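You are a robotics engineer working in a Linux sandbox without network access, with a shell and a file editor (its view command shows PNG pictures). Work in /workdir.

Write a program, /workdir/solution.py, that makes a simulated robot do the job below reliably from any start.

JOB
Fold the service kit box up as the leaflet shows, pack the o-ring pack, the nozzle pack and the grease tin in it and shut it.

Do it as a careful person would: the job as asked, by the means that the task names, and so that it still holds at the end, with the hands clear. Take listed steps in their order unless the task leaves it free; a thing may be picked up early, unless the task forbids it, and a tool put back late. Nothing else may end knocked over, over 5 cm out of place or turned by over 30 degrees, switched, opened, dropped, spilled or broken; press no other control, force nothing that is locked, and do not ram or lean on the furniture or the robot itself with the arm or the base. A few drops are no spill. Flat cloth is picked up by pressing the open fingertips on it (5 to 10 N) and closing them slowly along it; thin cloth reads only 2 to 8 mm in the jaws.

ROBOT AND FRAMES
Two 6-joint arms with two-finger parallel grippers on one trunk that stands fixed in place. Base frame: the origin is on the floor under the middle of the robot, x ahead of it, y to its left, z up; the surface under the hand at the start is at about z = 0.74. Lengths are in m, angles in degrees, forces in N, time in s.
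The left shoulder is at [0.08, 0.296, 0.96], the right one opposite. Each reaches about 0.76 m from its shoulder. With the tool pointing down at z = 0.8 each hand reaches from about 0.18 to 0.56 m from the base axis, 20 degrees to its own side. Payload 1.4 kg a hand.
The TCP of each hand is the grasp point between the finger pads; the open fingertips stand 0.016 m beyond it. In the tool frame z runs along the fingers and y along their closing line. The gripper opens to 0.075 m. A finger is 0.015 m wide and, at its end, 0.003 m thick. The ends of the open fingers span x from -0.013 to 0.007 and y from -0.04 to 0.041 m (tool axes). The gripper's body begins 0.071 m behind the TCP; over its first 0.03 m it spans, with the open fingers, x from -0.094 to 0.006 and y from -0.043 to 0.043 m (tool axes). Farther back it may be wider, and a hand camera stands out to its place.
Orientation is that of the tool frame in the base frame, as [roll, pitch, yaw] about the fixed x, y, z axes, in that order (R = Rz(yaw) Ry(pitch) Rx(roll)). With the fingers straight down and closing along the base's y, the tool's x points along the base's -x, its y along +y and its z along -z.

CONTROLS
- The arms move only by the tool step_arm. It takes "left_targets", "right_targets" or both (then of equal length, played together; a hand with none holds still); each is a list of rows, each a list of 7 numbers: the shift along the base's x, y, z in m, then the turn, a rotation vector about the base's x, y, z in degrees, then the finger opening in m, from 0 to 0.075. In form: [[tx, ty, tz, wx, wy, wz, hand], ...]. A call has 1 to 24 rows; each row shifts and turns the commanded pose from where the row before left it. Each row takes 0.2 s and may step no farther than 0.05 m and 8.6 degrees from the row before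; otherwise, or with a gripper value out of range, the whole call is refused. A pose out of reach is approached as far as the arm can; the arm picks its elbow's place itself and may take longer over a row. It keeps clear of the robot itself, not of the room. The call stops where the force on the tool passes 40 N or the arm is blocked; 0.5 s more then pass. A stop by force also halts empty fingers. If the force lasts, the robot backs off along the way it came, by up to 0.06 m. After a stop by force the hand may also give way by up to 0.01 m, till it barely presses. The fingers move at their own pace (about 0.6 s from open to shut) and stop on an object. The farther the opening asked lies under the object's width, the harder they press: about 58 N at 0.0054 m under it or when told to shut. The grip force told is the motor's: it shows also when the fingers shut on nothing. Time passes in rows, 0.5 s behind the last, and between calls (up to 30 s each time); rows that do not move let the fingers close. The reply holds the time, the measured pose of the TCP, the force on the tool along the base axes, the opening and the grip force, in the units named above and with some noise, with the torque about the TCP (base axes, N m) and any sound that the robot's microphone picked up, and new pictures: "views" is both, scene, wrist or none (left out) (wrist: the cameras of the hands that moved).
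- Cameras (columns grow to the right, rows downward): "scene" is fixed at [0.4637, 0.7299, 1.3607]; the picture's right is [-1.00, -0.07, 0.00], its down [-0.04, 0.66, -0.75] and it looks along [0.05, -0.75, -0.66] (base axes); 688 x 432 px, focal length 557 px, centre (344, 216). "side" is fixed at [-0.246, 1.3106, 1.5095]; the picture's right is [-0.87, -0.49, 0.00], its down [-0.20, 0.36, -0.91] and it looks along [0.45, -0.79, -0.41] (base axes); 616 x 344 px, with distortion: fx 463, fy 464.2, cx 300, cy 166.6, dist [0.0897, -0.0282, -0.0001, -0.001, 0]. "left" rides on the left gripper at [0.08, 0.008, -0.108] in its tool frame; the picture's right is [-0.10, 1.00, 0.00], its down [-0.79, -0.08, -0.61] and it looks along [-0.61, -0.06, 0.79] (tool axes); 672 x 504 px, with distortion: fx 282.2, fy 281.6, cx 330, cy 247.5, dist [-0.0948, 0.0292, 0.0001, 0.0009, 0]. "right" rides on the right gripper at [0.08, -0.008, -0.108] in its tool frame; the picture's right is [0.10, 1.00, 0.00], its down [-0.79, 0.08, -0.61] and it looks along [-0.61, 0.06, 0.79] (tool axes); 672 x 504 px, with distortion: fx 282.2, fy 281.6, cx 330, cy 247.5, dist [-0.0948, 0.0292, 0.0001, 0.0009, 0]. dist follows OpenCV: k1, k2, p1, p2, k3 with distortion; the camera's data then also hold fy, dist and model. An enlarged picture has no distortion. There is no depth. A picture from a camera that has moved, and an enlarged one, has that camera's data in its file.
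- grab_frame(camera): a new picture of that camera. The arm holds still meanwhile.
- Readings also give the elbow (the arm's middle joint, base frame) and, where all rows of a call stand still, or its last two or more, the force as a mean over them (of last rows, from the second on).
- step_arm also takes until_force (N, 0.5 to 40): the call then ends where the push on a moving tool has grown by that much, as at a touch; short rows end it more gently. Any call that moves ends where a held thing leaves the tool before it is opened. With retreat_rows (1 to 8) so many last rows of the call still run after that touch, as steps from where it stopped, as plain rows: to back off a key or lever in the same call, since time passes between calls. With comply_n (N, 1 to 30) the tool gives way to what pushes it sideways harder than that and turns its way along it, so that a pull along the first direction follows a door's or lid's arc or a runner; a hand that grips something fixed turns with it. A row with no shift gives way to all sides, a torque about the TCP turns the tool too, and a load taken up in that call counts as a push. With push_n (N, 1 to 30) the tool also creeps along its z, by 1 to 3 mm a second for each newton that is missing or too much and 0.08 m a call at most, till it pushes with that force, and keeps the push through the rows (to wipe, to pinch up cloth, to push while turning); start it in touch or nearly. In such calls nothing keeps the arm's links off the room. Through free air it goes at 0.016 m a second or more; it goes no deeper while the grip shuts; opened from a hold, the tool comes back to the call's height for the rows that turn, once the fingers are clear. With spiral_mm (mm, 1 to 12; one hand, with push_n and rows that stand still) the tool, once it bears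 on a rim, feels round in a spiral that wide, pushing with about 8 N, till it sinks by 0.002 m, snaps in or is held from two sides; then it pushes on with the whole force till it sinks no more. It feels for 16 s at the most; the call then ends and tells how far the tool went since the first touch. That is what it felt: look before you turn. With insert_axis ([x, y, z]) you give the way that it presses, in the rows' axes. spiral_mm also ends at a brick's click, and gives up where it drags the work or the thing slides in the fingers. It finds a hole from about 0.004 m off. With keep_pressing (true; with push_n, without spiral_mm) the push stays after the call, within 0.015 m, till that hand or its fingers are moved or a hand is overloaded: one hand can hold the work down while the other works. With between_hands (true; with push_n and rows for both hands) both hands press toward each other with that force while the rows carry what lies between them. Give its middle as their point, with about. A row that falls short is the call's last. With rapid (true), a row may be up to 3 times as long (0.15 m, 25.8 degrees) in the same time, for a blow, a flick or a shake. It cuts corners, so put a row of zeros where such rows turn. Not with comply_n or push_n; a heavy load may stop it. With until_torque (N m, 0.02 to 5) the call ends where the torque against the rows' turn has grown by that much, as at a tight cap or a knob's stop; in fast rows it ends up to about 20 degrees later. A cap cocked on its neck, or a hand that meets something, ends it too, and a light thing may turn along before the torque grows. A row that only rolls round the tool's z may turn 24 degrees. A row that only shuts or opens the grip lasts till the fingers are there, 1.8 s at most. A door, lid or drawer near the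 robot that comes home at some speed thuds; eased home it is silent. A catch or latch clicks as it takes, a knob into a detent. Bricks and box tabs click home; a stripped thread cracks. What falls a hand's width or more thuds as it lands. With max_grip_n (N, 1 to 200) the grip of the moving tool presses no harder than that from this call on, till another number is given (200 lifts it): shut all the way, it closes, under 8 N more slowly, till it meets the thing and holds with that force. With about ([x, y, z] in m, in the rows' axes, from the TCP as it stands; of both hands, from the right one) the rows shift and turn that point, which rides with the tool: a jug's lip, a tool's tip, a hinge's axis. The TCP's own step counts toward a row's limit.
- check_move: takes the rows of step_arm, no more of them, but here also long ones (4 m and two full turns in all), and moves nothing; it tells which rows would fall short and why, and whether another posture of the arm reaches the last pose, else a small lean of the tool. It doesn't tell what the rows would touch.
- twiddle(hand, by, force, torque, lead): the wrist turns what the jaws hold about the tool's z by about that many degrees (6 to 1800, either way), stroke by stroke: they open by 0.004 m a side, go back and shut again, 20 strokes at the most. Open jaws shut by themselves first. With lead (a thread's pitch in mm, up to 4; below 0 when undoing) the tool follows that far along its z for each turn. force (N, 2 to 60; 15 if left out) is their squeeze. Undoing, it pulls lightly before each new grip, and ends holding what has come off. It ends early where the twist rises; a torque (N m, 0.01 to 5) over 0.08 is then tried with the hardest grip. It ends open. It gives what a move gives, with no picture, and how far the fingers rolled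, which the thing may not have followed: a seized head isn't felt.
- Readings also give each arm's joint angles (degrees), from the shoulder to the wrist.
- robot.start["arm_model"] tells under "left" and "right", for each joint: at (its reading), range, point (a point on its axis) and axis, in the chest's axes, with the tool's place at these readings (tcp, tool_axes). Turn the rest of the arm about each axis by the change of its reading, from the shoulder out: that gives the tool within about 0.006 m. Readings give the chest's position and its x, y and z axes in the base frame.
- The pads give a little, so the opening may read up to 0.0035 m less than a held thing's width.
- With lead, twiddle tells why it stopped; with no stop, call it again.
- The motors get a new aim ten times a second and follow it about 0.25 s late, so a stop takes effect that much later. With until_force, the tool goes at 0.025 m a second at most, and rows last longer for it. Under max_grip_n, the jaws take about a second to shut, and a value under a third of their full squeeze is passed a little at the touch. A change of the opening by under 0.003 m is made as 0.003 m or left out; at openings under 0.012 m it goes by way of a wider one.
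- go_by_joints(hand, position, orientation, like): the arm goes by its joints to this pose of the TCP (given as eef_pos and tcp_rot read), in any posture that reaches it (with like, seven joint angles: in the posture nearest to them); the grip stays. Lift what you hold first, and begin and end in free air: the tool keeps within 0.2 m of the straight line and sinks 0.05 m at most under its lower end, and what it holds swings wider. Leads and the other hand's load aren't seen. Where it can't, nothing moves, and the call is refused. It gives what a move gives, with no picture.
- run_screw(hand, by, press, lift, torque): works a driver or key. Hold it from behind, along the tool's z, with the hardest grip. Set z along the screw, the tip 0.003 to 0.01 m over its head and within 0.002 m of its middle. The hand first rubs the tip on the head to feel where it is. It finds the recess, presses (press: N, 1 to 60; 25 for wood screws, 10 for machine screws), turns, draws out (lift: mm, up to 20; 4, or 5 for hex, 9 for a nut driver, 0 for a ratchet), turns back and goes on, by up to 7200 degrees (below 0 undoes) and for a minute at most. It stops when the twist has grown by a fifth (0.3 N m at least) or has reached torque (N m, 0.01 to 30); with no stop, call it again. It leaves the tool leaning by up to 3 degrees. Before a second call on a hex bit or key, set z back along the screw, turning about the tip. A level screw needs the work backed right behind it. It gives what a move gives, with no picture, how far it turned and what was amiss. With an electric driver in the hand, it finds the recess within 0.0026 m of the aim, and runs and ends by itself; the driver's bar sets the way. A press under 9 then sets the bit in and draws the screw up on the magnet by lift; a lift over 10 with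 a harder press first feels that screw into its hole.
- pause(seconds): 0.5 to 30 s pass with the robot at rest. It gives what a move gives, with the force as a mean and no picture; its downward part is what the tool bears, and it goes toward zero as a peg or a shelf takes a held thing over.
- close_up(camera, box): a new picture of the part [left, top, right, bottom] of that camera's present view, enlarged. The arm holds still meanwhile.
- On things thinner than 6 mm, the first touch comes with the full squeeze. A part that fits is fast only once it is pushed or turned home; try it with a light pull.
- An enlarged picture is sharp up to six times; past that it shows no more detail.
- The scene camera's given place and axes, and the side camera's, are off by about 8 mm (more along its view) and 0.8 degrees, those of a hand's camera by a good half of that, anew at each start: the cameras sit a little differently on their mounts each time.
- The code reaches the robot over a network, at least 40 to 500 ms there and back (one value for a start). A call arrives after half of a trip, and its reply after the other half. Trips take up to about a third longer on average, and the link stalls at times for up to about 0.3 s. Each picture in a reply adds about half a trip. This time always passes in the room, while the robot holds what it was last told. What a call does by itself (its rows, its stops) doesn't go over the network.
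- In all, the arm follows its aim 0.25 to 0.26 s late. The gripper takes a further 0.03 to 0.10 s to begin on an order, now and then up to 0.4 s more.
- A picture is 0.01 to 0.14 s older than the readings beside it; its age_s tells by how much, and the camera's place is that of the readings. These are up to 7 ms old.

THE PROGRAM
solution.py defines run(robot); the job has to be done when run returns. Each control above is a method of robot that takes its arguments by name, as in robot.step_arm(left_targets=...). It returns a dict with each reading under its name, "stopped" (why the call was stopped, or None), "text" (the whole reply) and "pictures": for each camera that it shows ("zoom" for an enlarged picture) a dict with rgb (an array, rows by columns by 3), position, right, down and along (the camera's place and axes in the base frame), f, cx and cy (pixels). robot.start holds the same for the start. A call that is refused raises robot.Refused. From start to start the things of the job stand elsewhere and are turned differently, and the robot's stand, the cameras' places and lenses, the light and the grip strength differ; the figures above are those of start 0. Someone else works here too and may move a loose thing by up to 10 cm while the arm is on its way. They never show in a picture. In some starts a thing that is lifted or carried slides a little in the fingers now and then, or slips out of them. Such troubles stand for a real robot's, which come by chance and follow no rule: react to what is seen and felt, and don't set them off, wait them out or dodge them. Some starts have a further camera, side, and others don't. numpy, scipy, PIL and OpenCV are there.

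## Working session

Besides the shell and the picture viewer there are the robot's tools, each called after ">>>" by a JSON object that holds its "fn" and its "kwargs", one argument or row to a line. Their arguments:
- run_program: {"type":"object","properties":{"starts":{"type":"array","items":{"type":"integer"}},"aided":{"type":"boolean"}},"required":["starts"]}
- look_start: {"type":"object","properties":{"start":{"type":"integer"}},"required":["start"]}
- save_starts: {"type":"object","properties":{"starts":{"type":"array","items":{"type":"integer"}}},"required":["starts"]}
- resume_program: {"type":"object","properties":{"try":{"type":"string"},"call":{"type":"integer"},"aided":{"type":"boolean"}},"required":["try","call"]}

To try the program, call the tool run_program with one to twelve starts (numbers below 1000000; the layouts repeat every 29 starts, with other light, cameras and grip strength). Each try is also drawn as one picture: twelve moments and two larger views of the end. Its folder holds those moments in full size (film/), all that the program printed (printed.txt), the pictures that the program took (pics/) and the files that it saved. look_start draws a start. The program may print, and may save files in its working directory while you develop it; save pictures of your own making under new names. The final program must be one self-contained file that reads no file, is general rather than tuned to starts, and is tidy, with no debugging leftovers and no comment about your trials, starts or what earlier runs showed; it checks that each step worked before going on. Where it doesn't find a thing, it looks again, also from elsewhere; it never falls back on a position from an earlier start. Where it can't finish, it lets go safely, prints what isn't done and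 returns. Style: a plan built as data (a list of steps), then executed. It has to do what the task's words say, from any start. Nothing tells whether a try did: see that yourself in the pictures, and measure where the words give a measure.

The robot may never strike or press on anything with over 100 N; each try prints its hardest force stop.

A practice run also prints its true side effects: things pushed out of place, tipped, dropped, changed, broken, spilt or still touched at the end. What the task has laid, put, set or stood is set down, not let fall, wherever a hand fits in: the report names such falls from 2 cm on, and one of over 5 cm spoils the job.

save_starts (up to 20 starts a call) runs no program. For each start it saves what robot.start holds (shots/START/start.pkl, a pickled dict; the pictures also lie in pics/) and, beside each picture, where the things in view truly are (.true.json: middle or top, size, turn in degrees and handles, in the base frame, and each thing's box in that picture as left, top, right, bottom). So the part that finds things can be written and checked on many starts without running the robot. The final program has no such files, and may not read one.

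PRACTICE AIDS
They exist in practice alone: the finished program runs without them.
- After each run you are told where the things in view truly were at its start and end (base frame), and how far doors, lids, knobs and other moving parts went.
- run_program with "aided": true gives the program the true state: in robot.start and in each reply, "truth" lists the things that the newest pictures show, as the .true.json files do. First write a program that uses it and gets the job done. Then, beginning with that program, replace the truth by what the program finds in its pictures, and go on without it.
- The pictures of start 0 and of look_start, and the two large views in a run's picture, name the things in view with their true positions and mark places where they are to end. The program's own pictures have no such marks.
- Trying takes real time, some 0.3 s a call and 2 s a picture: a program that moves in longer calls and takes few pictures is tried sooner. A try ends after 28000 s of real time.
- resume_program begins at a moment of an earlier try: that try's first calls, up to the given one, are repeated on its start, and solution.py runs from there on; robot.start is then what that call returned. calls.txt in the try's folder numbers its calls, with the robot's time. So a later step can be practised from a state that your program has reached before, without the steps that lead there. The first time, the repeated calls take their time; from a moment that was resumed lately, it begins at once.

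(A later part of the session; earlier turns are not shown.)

View /workdir/tmp/a.png

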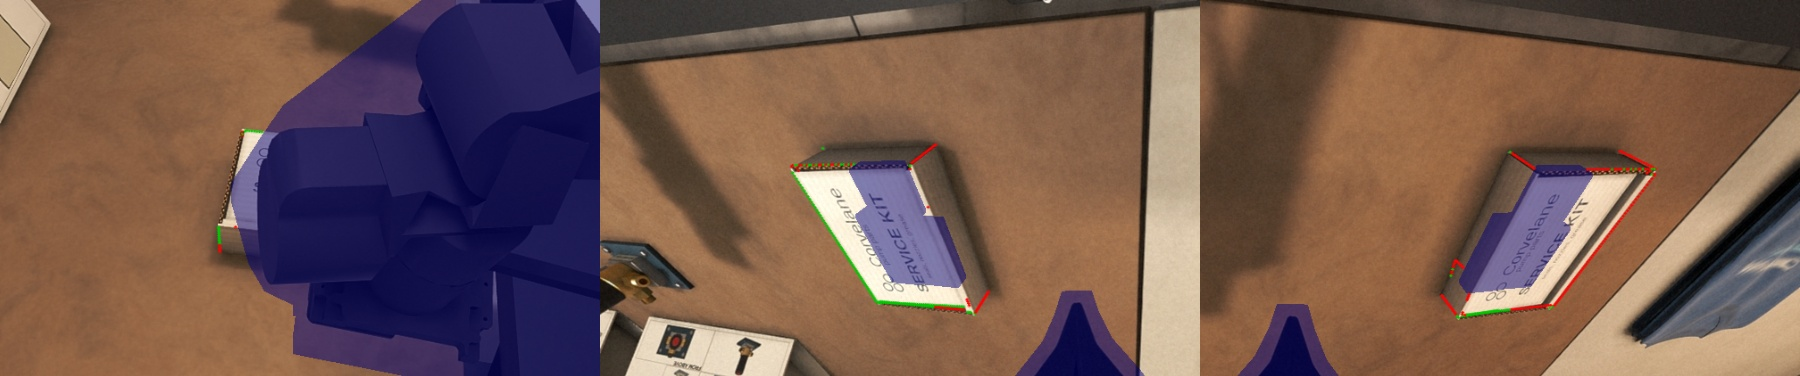

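```bash
cd /workdir; wc -l src/*.py exp/dev.py exp/x4.py; cat build.sh; cat src/work.py
```

```text
    50 src/body.py
    77 src/card.py
   195 src/find.py
   130 src/kin.py
   280 src/motion.py
   383 src/task.py
   279 src/track.py
    51 src/vision.py
   460 src/work.py
   140 exp/dev.py
    27 exp/x4.py
  2072 total
#!/bin/bash
cd /workdir; cat src/kin.py src/card.py src/vision.py src/motion.py src/body.py src/track.py src/find.py src/work.py src/task.py "$@" > solution.py; python3 -c "import runpy; runpy.run_path('solution.py')['run']" && echo built


# ---------------------------------------------------------------- folding

ENDS = {"front": -1, "back": 1}


class Folder:
    """The moves that fold the card. Places are in mm on the flat blank or in the box frame."""

    def __init__(self, rig, box):
        self.rig, self.arms, self.box = rig, rig.arms, box

    @property
    def frame(self):
        """The box frame, turned by quarters so that it runs with the base's axes."""
        return self.box.T @ pose(rz(-90 * round(yaw_of(self.box.T) / 90)))

    def way(self, R, point, opening, finger=0, push=(0, 0, 0), frame=None):
        """Waypoint with one fingertip (finger = 1 or -1 along the tool's y) or their middle at a point."""
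        frame = self.frame if frame is None else frame
        tip = TIP + [0, finger * opening / 2, 0]
        return Way(frame @ pose(R, np.divide(point, 1000) - R @ tip), opening, self.frame[:3, :3] @ push)

    def tip(self, hand, finger=0):
        arm = self.arms[hand]
        return apply(inv(self.frame) @ arm.T, TIP + [0, finger * arm.opening / 2, 0]) * 1000

    def wait(self, seconds):
        self.rig.take(self.rig.robot.pause(seconds=seconds))

    def rise(self, hand, height):
        """Waypoints that take a hand straight up till its fingertips are that high above the table."""
        arm = self.arms[hand]
        here = Way(arm.T, arm.grip)
        return [here, here.moved(UP * max(TABLE + height - apply(arm.T, TIP)[2], 0))]

    def approach(self, hand, way, height=.075, within=.0012):
        """Go over the box to a waypoint, and down to it."""
        above = way.moved(UP * max(TABLE + height - apply(way.T, TIP)[2], 0))
        self.rig.go(hand, *self.rise(hand, height), above, speed=.2)
        self.rig.reach(hand, way, speed=.08, within=within)

    def park(self, *hands):
        """Take hands up and aside to where their cameras see the box, with the fingers shut."""
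        hands = [hand for hand in hands if np.linalg.norm(difference(self.arms[hand].T, PARK[hand])) > .02]
        if hands:
            over = {hand: self.rise(hand, .11) for hand in hands}
            self.rig.move({hand: [*over[hand], Way(PARK[hand], 0.)] for hand in hands}, .2)
        for hand in hands:
            if not self.arms[hand].aim_known:
                self.rig.reset(hand, Way(PARK[hand]).moved(np.array([.01, 0, -.015])).T)
                self.rig.go(hand, Way(PARK[hand], 0.))

    def hold(self, hand, x, y, lean=30, force=18, opening=.07):
        """Pin the card to the table with both fingertips, one behind the other."""
        R = leaning(-SIGN[hand] * lean, 0, -SIGN[hand] * 90)
        touch = 3 + 6.5 * sind(lean)
        self.approach(hand, self.way(R, (x, y, touch + 9), opening), within=.002)
        self.rig.go(hand, self.way(R, (x, y, touch - 2), opening), self.way(R, (x, y, touch), opening, push=-force * UP), speed=.02)

    def pin(self, hand, x, y, lean=25, force=18, top=3):
        """Pin the card to the table with the shut fingers."""
        R = leaning(-SIGN[hand] * lean, 5)
        self.approach(hand, self.way(R, (x, y, top + 10), 0.), within=.002)
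        self.rig.go(hand, self.way(R, (x, y, top - 1), 0.),
                    self.way(R, (x, y, top + 1), 0., push=force * np.array([0, -.18 * SIGN[hand], -1])), speed=.02)

    def carry(self, hand, target, lift=.006):
        """Take the box, which this hand grips, to another place on the table."""
        arm, middle = self.arms[hand], pose(None, (.058, 0, 0))
        grip = inv(self.box.T @ middle) @ arm.T
        d = difference(self.box.T @ middle, target @ middle)
        ways = [Way(shifted(self.box.T @ middle, d * t) @ grip, arm.grip) for t in np.linspace(0, 1, 10)]
        self.rig.go(hand, *[way.moved(UP * lift) for way in ways], speed=.08)
        self.rig.follow(hand, [ways[-1].moved(UP * lift)], within=.003, most=(3, 3, 2))
        self.rig.go(hand, ways[-1], speed=.04)
        self.box.T = arm.T @ inv(middle @ grip)
        self.box.T = pose(rz(yaw_of(self.box.T)), (*self.box.T[:2, 3], TABLE))

    def let_go(self, hand):
        self.rig.go(hand, *self.rise(hand, apply(self.arms[hand].T, TIP)[2] - TABLE + .018), speed=.04)

    # The sides. A flap that lies flat gives a finger no way under it. So it is pinned, and the
    # rest of the blank is tilted about its crease, after which it stands up a little.

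    def lift_edge(self, hand, hinge, span, push, top=50, opening=.036, rolls=(-10, 16)):
        """Lift an edge on this hand's side with a fingertip, about a crease that is pinned."""
        s = SIGN[hand]

        def on_edge(angle, push, out=0, up=0):
            R = leaning(s * np.interp(angle, (0, top), rolls), .25 * angle)
            point = (0, s * (hinge + span * cosd(angle) + out), span * sind(angle) + up)
            return self.way(R, point, opening, s, (0, -s * push * cosd(angle), -push * sind(angle) - 2 * (angle + up == 0)))

        self.approach(hand, on_edge(0, 0, 5, 8))
        self.rig.go(hand, on_edge(0, 0, 5, .1), on_edge(0, 0, 5), on_edge(0, 1), on_edge(0, push), speed=.02)
        self.rig.go(hand, *[on_edge(a, push) for a in np.linspace(0, top, 11)[1:]], speed=.07)
        self.wait(8)
        self.rig.go(hand, *[on_edge(a, .6 * push) for a in np.linspace(top, 15, 8)[1:]], on_edge(10, 0), on_edge(10, 0, 15, 1), speed=.07)

    def flap_frame(self, hand, flap, angles, still="floor"):
        """Frame on a flap's crease that runs with the base's axes if the flap lies flat on this hand's side."""
        point, axis = hinge_line(flap)
        x = SIGN[hand] * axis
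        return self.box.bent(angles, still).frames()[flap] @ pose(np.c_[x, np.cross(UP, x), UP], point)

    def on_flap(self, hand, flap, angles, radius, pitch=0, opening=0., press=0, still="floor", along=0, push=(0, 0, 0)):
        """Waypoint in line with a flap, the card being bent to these angles."""
        s = SIGN[hand]
        return self.way(leaning(-s * 90, pitch), (along, s * radius, 0), opening, 0, push - press * UP,
                        self.flap_frame(hand, flap, angles, still))

    def on_side(self, hand, *args, **more):
        return self.on_flap(hand, hand + " side", *args, **more)

    def swing_side(self, hand, end, radius, pitch=0, press=0):
        start = self.box.angles[hand + " side"]
        angles = np.linspace(start, end, int(abs(end - start) / 9) + 2)[1:]
        self.rig.go(hand, *[self.on_side(hand, {hand + " side": a}, radius, pitch, 0., press) for a in angles], speed=.08)
        self.box.angles[hand + " side"] = end

    def take_flap(self, hand, flap, width, crease):
        """Slide a finger under a flap that stands up a little on a crease, and grip it."""
        s, opening = SIGN[hand], .014
        slope = max(38, self.box.angles[crease])
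        R = leaning(s * (slope - 90))
        edge = apply(inv(self.frame) @ self.flap_frame(hand, flap, {}), (0, s * width / 1000, 0)) * 1000 - [0, 0, 1.5]
        depth = min((edge[2] + 1.5 - 4) / sind(slope) + 2, 20)
        under = edge + R[:, 2] * depth
        under[2] = max(under[2] - 2, 4)
        self.approach(hand, self.way(R, (0, edge[1] + s * 8, under[2]), opening, s))
        self.rig.go(hand, self.way(R, under, opening, s), speed=.02)
        self.rig.go(hand, self.on_flap(hand, flap, {crease: slope}, width - depth, 0, opening), speed=.03)
        self.rig.grip(hand, 0.)
        self.box.angles[crease] = slope
        return width - depth

    def take_side(self, hand):
        """Grip a side, and raise it if it hardly stands up. Tells how far from its crease it is held."""
        side = hand + " side"
        if self.box.angles[side] > 35:
            self.approach(hand, self.on_side(hand, {}, 60, 0, .026), within=.003)
            self.rig.reach(hand, self.on_side(hand, {}, 20, 0, .026), speed=.05)
            self.rig.grip(hand, 0.)
            return 20
        radius = self.take_flap(hand, side, 45.3, side)
        self.swing_side(hand, 105, radius, 0, 2)
        self.swing_side(hand, 50, radius)
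        return radius

    def lift_right_side(self):
        self.hold("right", 0, -112, 20)
        self.lift_edge("left", -86.5, 218.3, 6)
        self.let_go("right")
        self.box.angles["right side"] = 10

    def lift_left_side(self):
        radius = self.take_side("right")
        self.swing_side("right", 50, radius)
        self.hold("left", 0, 112, 20)
        self.tilt_by_side("right", radius)
        self.box.angles["left side"] = 12
        self.park("left")
        self.set_side("right")

    def stand_side(self, hand):
        self.take_side(hand)
        self.set_side(hand)

    def tilt_by_side(self, hand, radius):
        """Tilt the blank by the side that this hand grips, while the other side is pinned."""
        far = OTHER[hand] + " side"
        up = [self.on_side(hand, {far: a, hand + " side": 50 - .4 * a}, radius, 0, still=far) for a in range(0, 57, 7)]
        self.rig.go(hand, *up[1:], speed=.08)
        self.wait(8)
        self.rig.go(hand, *up[:1:-1], speed=.08)
        self.let_go(OTHER[hand])
        self.rig.go(hand, up[0], speed=.08)

    def set_side(self, hand):
        """Bend a raised side well over, so that it springs back to upright."""
        radius, pitch = 22, 33
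        self.rig.grip(hand, .016)
        self.rig.reach(hand, self.on_side(hand, {}, radius, pitch, .016))
        self.rig.grip(hand, 0.)
        self.swing_side(hand, 141, radius, pitch, 3)
        self.wait(20)
        self.swing_side(hand, 83, radius, pitch)
        self.rig.grip(hand, .02)
        self.rig.go(hand, self.on_side(hand, {}, 60, pitch, .02))

    # The ears. A fresh crease is stiffer than the side's folded one, so it is first bent in the
    # grip; then the ear is swept round and pinched toward the side.

    def crease_ear(self, hand, end):
        s, e, ear = SIGN[hand], ENDS[end], f"{hand} {end} ear"

        def on_ear(angle, side, opening=0., height=26):
            frame = self.box.bent({ear: angle, hand + " side": side}).frames()[ear]
            return self.way(leaning(-s * 90, 13 * e), (e * 98, s * (86.5 + height), 1.5), opening, frame=frame)

        angle, side = self.box.angles[ear], self.box.angles[hand + " side"]
        self.approach(hand, on_ear(angle, side, .024), within=.002)
        self.rig.grip(hand, 0.)
        self.rig.go(hand, *[on_ear(a, 88) for a in np.linspace(angle, 68, 8)[1:]], on_ear(55, 88), on_ear(42, 86), speed=.08)
        self.rig.grip(hand, .02)
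        self.box.angles[ear] = 32

    def set_ear(self, hand, end, over):
        s, e, ear = SIGN[hand], ENDS[end], f"{hand} {end} ear"
        hinge = np.array([e * 65.7, s * 86.5])
        finger = np.array([(x, -s * y, z - 16) for z, flare, thick in FINGER_SECTIONS for x in (flare, 6.5) for y in (0, thick)])
        finger = np.vstack([np.linspace(a, b, 8) for a, b in zip(finger, finger[4:])])

        def behind(angle, push=0, clear=0):
            def by(angles, values):
                return np.interp(angle, angles, values)

            R = leaning(0, 12 if e > 0 else by((50, 100), (-13, 0)))
            along, ahead = np.array([e * cosd(angle), -s * sind(angle)]), np.array([-e * sind(angle), -s * cosd(angle)])
            corners = finger @ R.T
            front = (corners[corners[:, 2] < 16, :2] @ ahead).max()
            point = hinge + along * by((90, 130), (40, 33 + 3 * e)) - ahead * (1.5 + front + clear)
            gap = by((70, 105), (104, 88.5)) - s * point[1]
            return self.way(R, (*point, 27), gap / 1000, -s, (*ahead * push * by((40, 70, 100, 130), (0, 1, 1, 0)), 0))

        angle = self.box.angles[ear]
        self.approach(hand, behind(angle, clear=12), within=.002)
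        self.rig.go(hand, *[behind(a, 1) for a in np.linspace(angle, over, 13)], speed=.04)
        self.wait(15)
        self.rig.go(hand, *[behind(a) for a in np.linspace(over, 78, 9)[1:]], speed=.05)
        self.box.angles[ear] = 92

    def fold_ear(self, hand, end):
        angle = self.box.angles[f"{hand} {end} ear"]
        self.hold(OTHER[hand], 60 if end == "front" else -12, -55 * SIGN[hand], opening=.06)
        if angle < 22:
            self.crease_ear(hand, end)
        self.set_ear(hand, end, 155 if angle < 55 else 165)
        self.rig.go(hand, *self.rise(hand, .1))
        self.let_go(OTHER[hand])

    # The front, with the box turned so that it lies to the left.

    def turn_box(self, target):
        radius = self.take_side("left")
        self.swing_side("left", 100, radius)
        self.carry("left", target)
        self.rig.grip("left", .026)
        self.box.angles["left side"] = 84

    def lift_front(self):
        self.pin("right", 0, 0, 35)
        self.lift_edge("left", 69.1, 94.7, 9)
        self.box.angles["front wall"] = 13

    def roll_front(self, over=112):
        """Raise the front wall, grip its flap right down to the upper crease and bend that."""
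        self.pin("right", 0, -25, 35)
        radius = self.take_flap("left", "inner wall", 42.9, "front wall")
        angles = np.linspace(self.box.angles["front wall"], 85, 7)[1:]
        self.rig.go("left", *[self.on_flap("left", "inner wall", {"front wall": a}, radius, 0, 0., 1) for a in angles], speed=.06)

        def on_top(angle, press=0, opening=0.):
            return self.on_flap("left", "wall top", {"front wall": max(85 - angle, 3), "wall top": angle}, 2.5, 0, opening, press)

        self.rig.grip("left", .014)
        self.rig.reach("left", on_top(0, 0, .014), speed=.04)
        self.rig.grip("left", 0.)
        self.rig.go("left", *[on_top(a, min(a / 4, 5)) for a in np.linspace(0, 82, 11)[1:]], speed=.05)
        self.park("right")
        self.rig.go("left", *[on_top(a, 5) for a in np.linspace(82, over, 6)[1:]], speed=.05)
        self.wait(15)
        self.rig.go("left", *[on_top(a, 2) for a in np.linspace(over, 70, 7)[1:]], speed=.06)
        self.rig.grip("left", .03)
        self.rig.go("left", *self.rise("left", .09))
        self.box.angles |= {"front wall": 12, "wall top": 62}

    def lock_front(self):
        """Fold the inner wall down over the ears and work its tabs into the floor's slots till both click."""
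        clicks = self.rig.clicks
        self.pin("right", 0, -25, 35)
        self.raise_front()
        self.rig.go("left", self.over_front(48), speed=.03)
        self.rig.follow("left", [self.over_front(a) for a in (55, 70, 85, 95, 105, 115, 130, 145, 158)], .03)
        self.rig.grip("left", .026)
        self.rig.go("left", self.way(leaning(), (0, 71, 14), .026, 1), speed=.02)
        for presses in range(1, 6):
            self.press_front()
            if presses > 1 and self.rig.clicks >= clicks + 2:
                break
        self.rig.grip("left", .03)
        self.box.angles |= {"front wall": 89, "wall top": 87, "inner wall": 93}

    def press_front(self):
        """Pinch the double wall, bear down on it, and ease the pinch till the fingers wipe down it."""
        self.rig.grip("left", 0., max_grip_n=200)
        self.rig.go("left", self.way(leaning(), (0, 65.6, 12), 0., 0, -12 * UP), speed=.03)
        for force in (15, 8, 4):
            self.rig.grip("left", 0., max_grip_n=force)
        self.rig.go("left", Way(self.arms["left"].T, 0.))
        self.rig.grip("left", .018, max_grip_n=200)
        self.rig.reach("left", self.way(leaning(), (0, 65.6, 16), .018), speed=.02)

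    def behind_front(self, angle, push=0, out=0):
        """The outer finger under or behind the front wall, the inner one high over the flap."""
        R = leaning(np.interp(angle, (40, 85), (-40, -50)))
        along, outward = np.array([0, cosd(angle), sind(angle)]), np.array([0, sind(angle), -cosd(angle)])
        face = np.array([0, 69.1, 1.5]) + 1.5 * outward
        corner = face + 47 * along
        point = face + 39 * along if angle > 50 else corner + R[:, 2] * min(10.5, (corner[2] - 4) / sind(50))
        return self.way(R, point + [0, out, 0], OPEN, 1, -push * outward)

    def raise_front(self):
        """Wedge the outer finger under the front wall and push it upright."""
        angle = self.box.angles["front wall"]
        self.approach("left", self.behind_front(angle, out=12))
        self.rig.go("left", *[self.behind_front(a, min(3.5, (a - angle) / 6)) for a in np.linspace(angle, 88, 13)], speed=.05)

    def over_front(self, angle, front=89):
        """The outer finger behind the upright front wall, the inner one on the inner wall."""
        top = min(angle, 90)
        frames = self.box.bent({"front wall": front, "wall top": top, "inner wall": angle - top}).frames()
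        inner = apply(inv(self.frame) @ frames["inner wall"], (-.152, 0, 0)) * 1000
        height = min(inner[2], 40)
        across = np.array([0, 70.6 + height * cosd(front), height]) - inner
        R = leaning(np.degrees(np.arctan2(across[2], across[1])))
        push = 0, np.interp(angle, (60, 95), (-3.5, -.5)), -np.interp(angle, (60, 90, 105, 180), (0, 4, 8, 6))
        return self.way(R, inner, np.linalg.norm(across) / 1000, -1, push)

    # The lid, which lies to the right.

    def on_front(self, opening=0., tip=0):
        """Waypoint astride the finished front wall, the box being tipped over its foot."""
        return self.way(leaning(), (0, 65.6, 24), opening, frame=self.tipping(tip) @ self.frame)

    def grip_front(self):
        self.approach("left", self.on_front(.035))
        self.rig.grip("left", 0.)

    def shift_tray(self, target):
        self.grip_front()
        self.carry("left", target, .003)
        self.rig.grip("left", .035)

    def tipping(self, angle):
        return turn_about(self.box.at(-70.6, 0, 0), -self.box.T[:3, 1], np.radians(angle))

    def on_wing(self, side, angle, back, opening=0., out=0, tip=0, push=0):
        """Waypoint that takes a wing by its end, the fingers pointing along its crease."""
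        s, wing = SIGN[side], side + " wing"
        frames = self.box.bent({wing: angle, "back wall": back}).frames()
        R = rz(s * 10) @ np.array([[0, 0, -1], [-s, 0, 0], [0, s, 0]])
        way = self.way(R, (209 + out, s * 110, 1.5), opening, frame=self.tipping(tip) @ frames[wing])
        way.push = push * frames["lid"][:3, :3] @ (1, 0, 1)
        return way

    def take_wing(self, side, angle, tip=0):
        back, now = self.box.angles["back wall"], self.box.angles[side + " wing"]
        lag = apply(self.on_wing(side, now, back, tip=tip).T, TIP) - apply(self.on_wing(side, angle, back, tip=tip).T, TIP)
        self.approach("right", self.on_wing(side, angle + 14, back, .04, 42, tip).moved(lag), .12, .004)
        self.rig.reach("right", self.on_wing(side, angle, back, .04, 0, tip).moved(lag), within=.002)
        self.rig.grip("right", 0.)

    def raise_back(self):
        """Tip the box till a finger fits under a wing, and hold the lid up while the box goes down."""
        self.rig.go("left", *[self.on_front(tip=a) for a in (7, 14, 20)])
        self.take_wing("left", 18, 20)
        steps = np.linspace(0, 1, 9)[1:]
        self.rig.move({"left": [self.on_front(tip=20 - 20 * t) for t in steps],
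                       "right": [self.on_wing("left", 18, 32 * t, tip=20 - 20 * t, push=2) for t in steps]})
        self.box.angles["back wall"] = 32

    def set_wing(self, side, start, high, over=150):
        """Twist the gripped wing well over, while the back wall goes up to high."""
        back = self.box.angles["back wall"]
        angles = np.linspace(start, over, 14)
        self.rig.go("right", *[self.on_wing(side, a, np.interp(a, (start, 90, over), (back, 48, high)), push=2.5) for a in angles])
        self.wait(15)
        self.rig.go("right", *[self.on_wing(side, a, b) for a, b in np.linspace((over, high), (88, 35), 7)[1:]])
        self.rig.grip("right", .03)
        self.rig.go("right", self.on_wing(side, 88, 35, .03, 85))
        self.box.angles |= {side + " wing": 88, "back wall": 33}

    def fold_wing(self, side):
        """The left hand holds the tray while the right one bends a wing."""
        start, high = (18, 76) if side == "left" else (27, 68)
        start = max(start, self.box.angles[side + " wing"])
        self.grip_front()
        if self.box.angles["back wall"] < 20:
            self.raise_back()
        else:
            self.take_wing(side, start)
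        self.set_wing(side, start, high)
        self.rig.grip("left", .035)

    def bend_tuck(self, over=105):
        """Take the tuck and lower the lid under it, which bends its crease."""
        back = self.box.angles["back wall"]

        def on_tuck(angle, opening=0., radius=20):
            angles = {"tuck": angle, "back wall": np.interp(angle, (0, 30, over), (back, back - 5, 22))}
            return self.on_flap("right", "tuck", angles, radius, 27, opening)

        angle = self.box.angles["tuck"]
        self.grip_front()
        self.approach("right", on_tuck(angle, .04, 55), .12, .004)
        self.rig.reach("right", on_tuck(angle, .04), within=.002)
        self.rig.grip("right", 0.)
        self.rig.go("right", *[on_tuck(a) for a in np.linspace(angle, over, 10)[1:]])
        self.wait(10)
        self.rig.go("right", *[self.on_flap("right", "tuck", {"tuck": a, "back wall": b}, 20, 27)
                               for a, b in np.linspace((over, 22), (60, back), 6)[1:]])
        self.rig.grip("right", .03)
        self.box.angles["tuck"] = 60
        self.rig.go("right", self.on_flap("right", "tuck", {}, 55, 27, .03))
        self.rig.grip("left", .035)

    def on_lid(self, lid, back=90, push=0, clear=6, press=0):
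        """The inner fingertip on the outside of the lid, the outer one over its crease."""
        F = inv(self.frame) @ self.box.bent({"lid": lid, "back wall": back}).frames()["lid"]
        R = leaning(min(np.interp(back, (35, 60), (76, 68)), 180 - lid - back - clear), np.interp(back, (40, 75), (26, 5)))
        force = push * (F[:3, 2] + .3 * F[:3, 0] * (lid > 0)) + press * np.array([0, .25, -1])
        return self.way(R, apply(F, (.19, 0, 0)) * 1000, np.interp(back, (35, 70), (.03, .071)), 1, force)

    def lower_lid(self):
        """Push the back wall upright and the lid down till its wings are in, and hold it there."""
        lid, back = self.box.angles["lid"], self.box.angles["back wall"]
        start = self.on_lid(lid, back - 5)
        self.approach("right", start.moved(-.055 * start.T[:3, 2]), .12, .004)
        self.rig.go("right", start, self.on_lid(lid, back))
        self.rig.go("right", *[self.on_lid(lid, b, 1.7) for b in np.linspace(back, 90, 8)[1:]], speed=.08)
        for a in (20, 38, 48, 58):
            self.rig.follow("right", [self.on_lid(a, 90, 2.8)], .05, .003, (3, 3, 3))
        self.rig.go("right", self.on_lid(60, 90, 2, 0), self.on_lid(60, 90, 0, -2, 15), speed=.03)
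        self.box.angles |= {"lid": 62, "back wall": 90}

    def on_tuck(self, angle, lid, out=0):
        """The left hand's shut fingers on the outside of the tuck."""
        F = inv(self.frame) @ self.box.bent({"tuck": angle, "lid": lid}).frames()["tuck"]
        push = .15 * max(angle - self.box.angles["tuck"], 0)
        return self.way(leaning(-45, 5), apply(F, (.2706, 0, -.001 - out / 1000)) * 1000, 0., 0, push * F[:3, 2])

    def tuck_in(self):
        angle, lid = self.box.angles["tuck"], self.box.angles["lid"]
        here = Way(self.arms["left"].T, 0.)
        self.rig.go("left", here, here.moved(-.04 * here.T[:3, 2]), self.on_tuck(angle, lid, 25), self.on_tuck(angle, lid, 5))
        for a, b in ((angle + 12, lid + 2), (88, 66), (102, 68), (103, 74)):
            self.rig.follow("left", [self.on_tuck(a, b)], .03, .002, (3, 5, 5))
        self.rig.go("right", *[self.on_lid(a, 90, 0, -1, 15) for a in (66, 72, 78, 83)], speed=.04)
        self.rig.go("left", Way(self.arms["left"].T, 0.), self.on_tuck(90, 74, 30))
        self.rig.go("right", self.on_lid(90, 90, 0, 0, 12), self.on_lid(90, 90, 0, 5, 10), speed=.04)
        self.let_go("right")
        self.box.angles |= {"lid": 91, "back wall": 89, "tuck": 86}

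    def shut(self):
        self.pin("left", 0, 66, 50, 15, 48)
        self.lower_lid()
        self.tuck_in()
```

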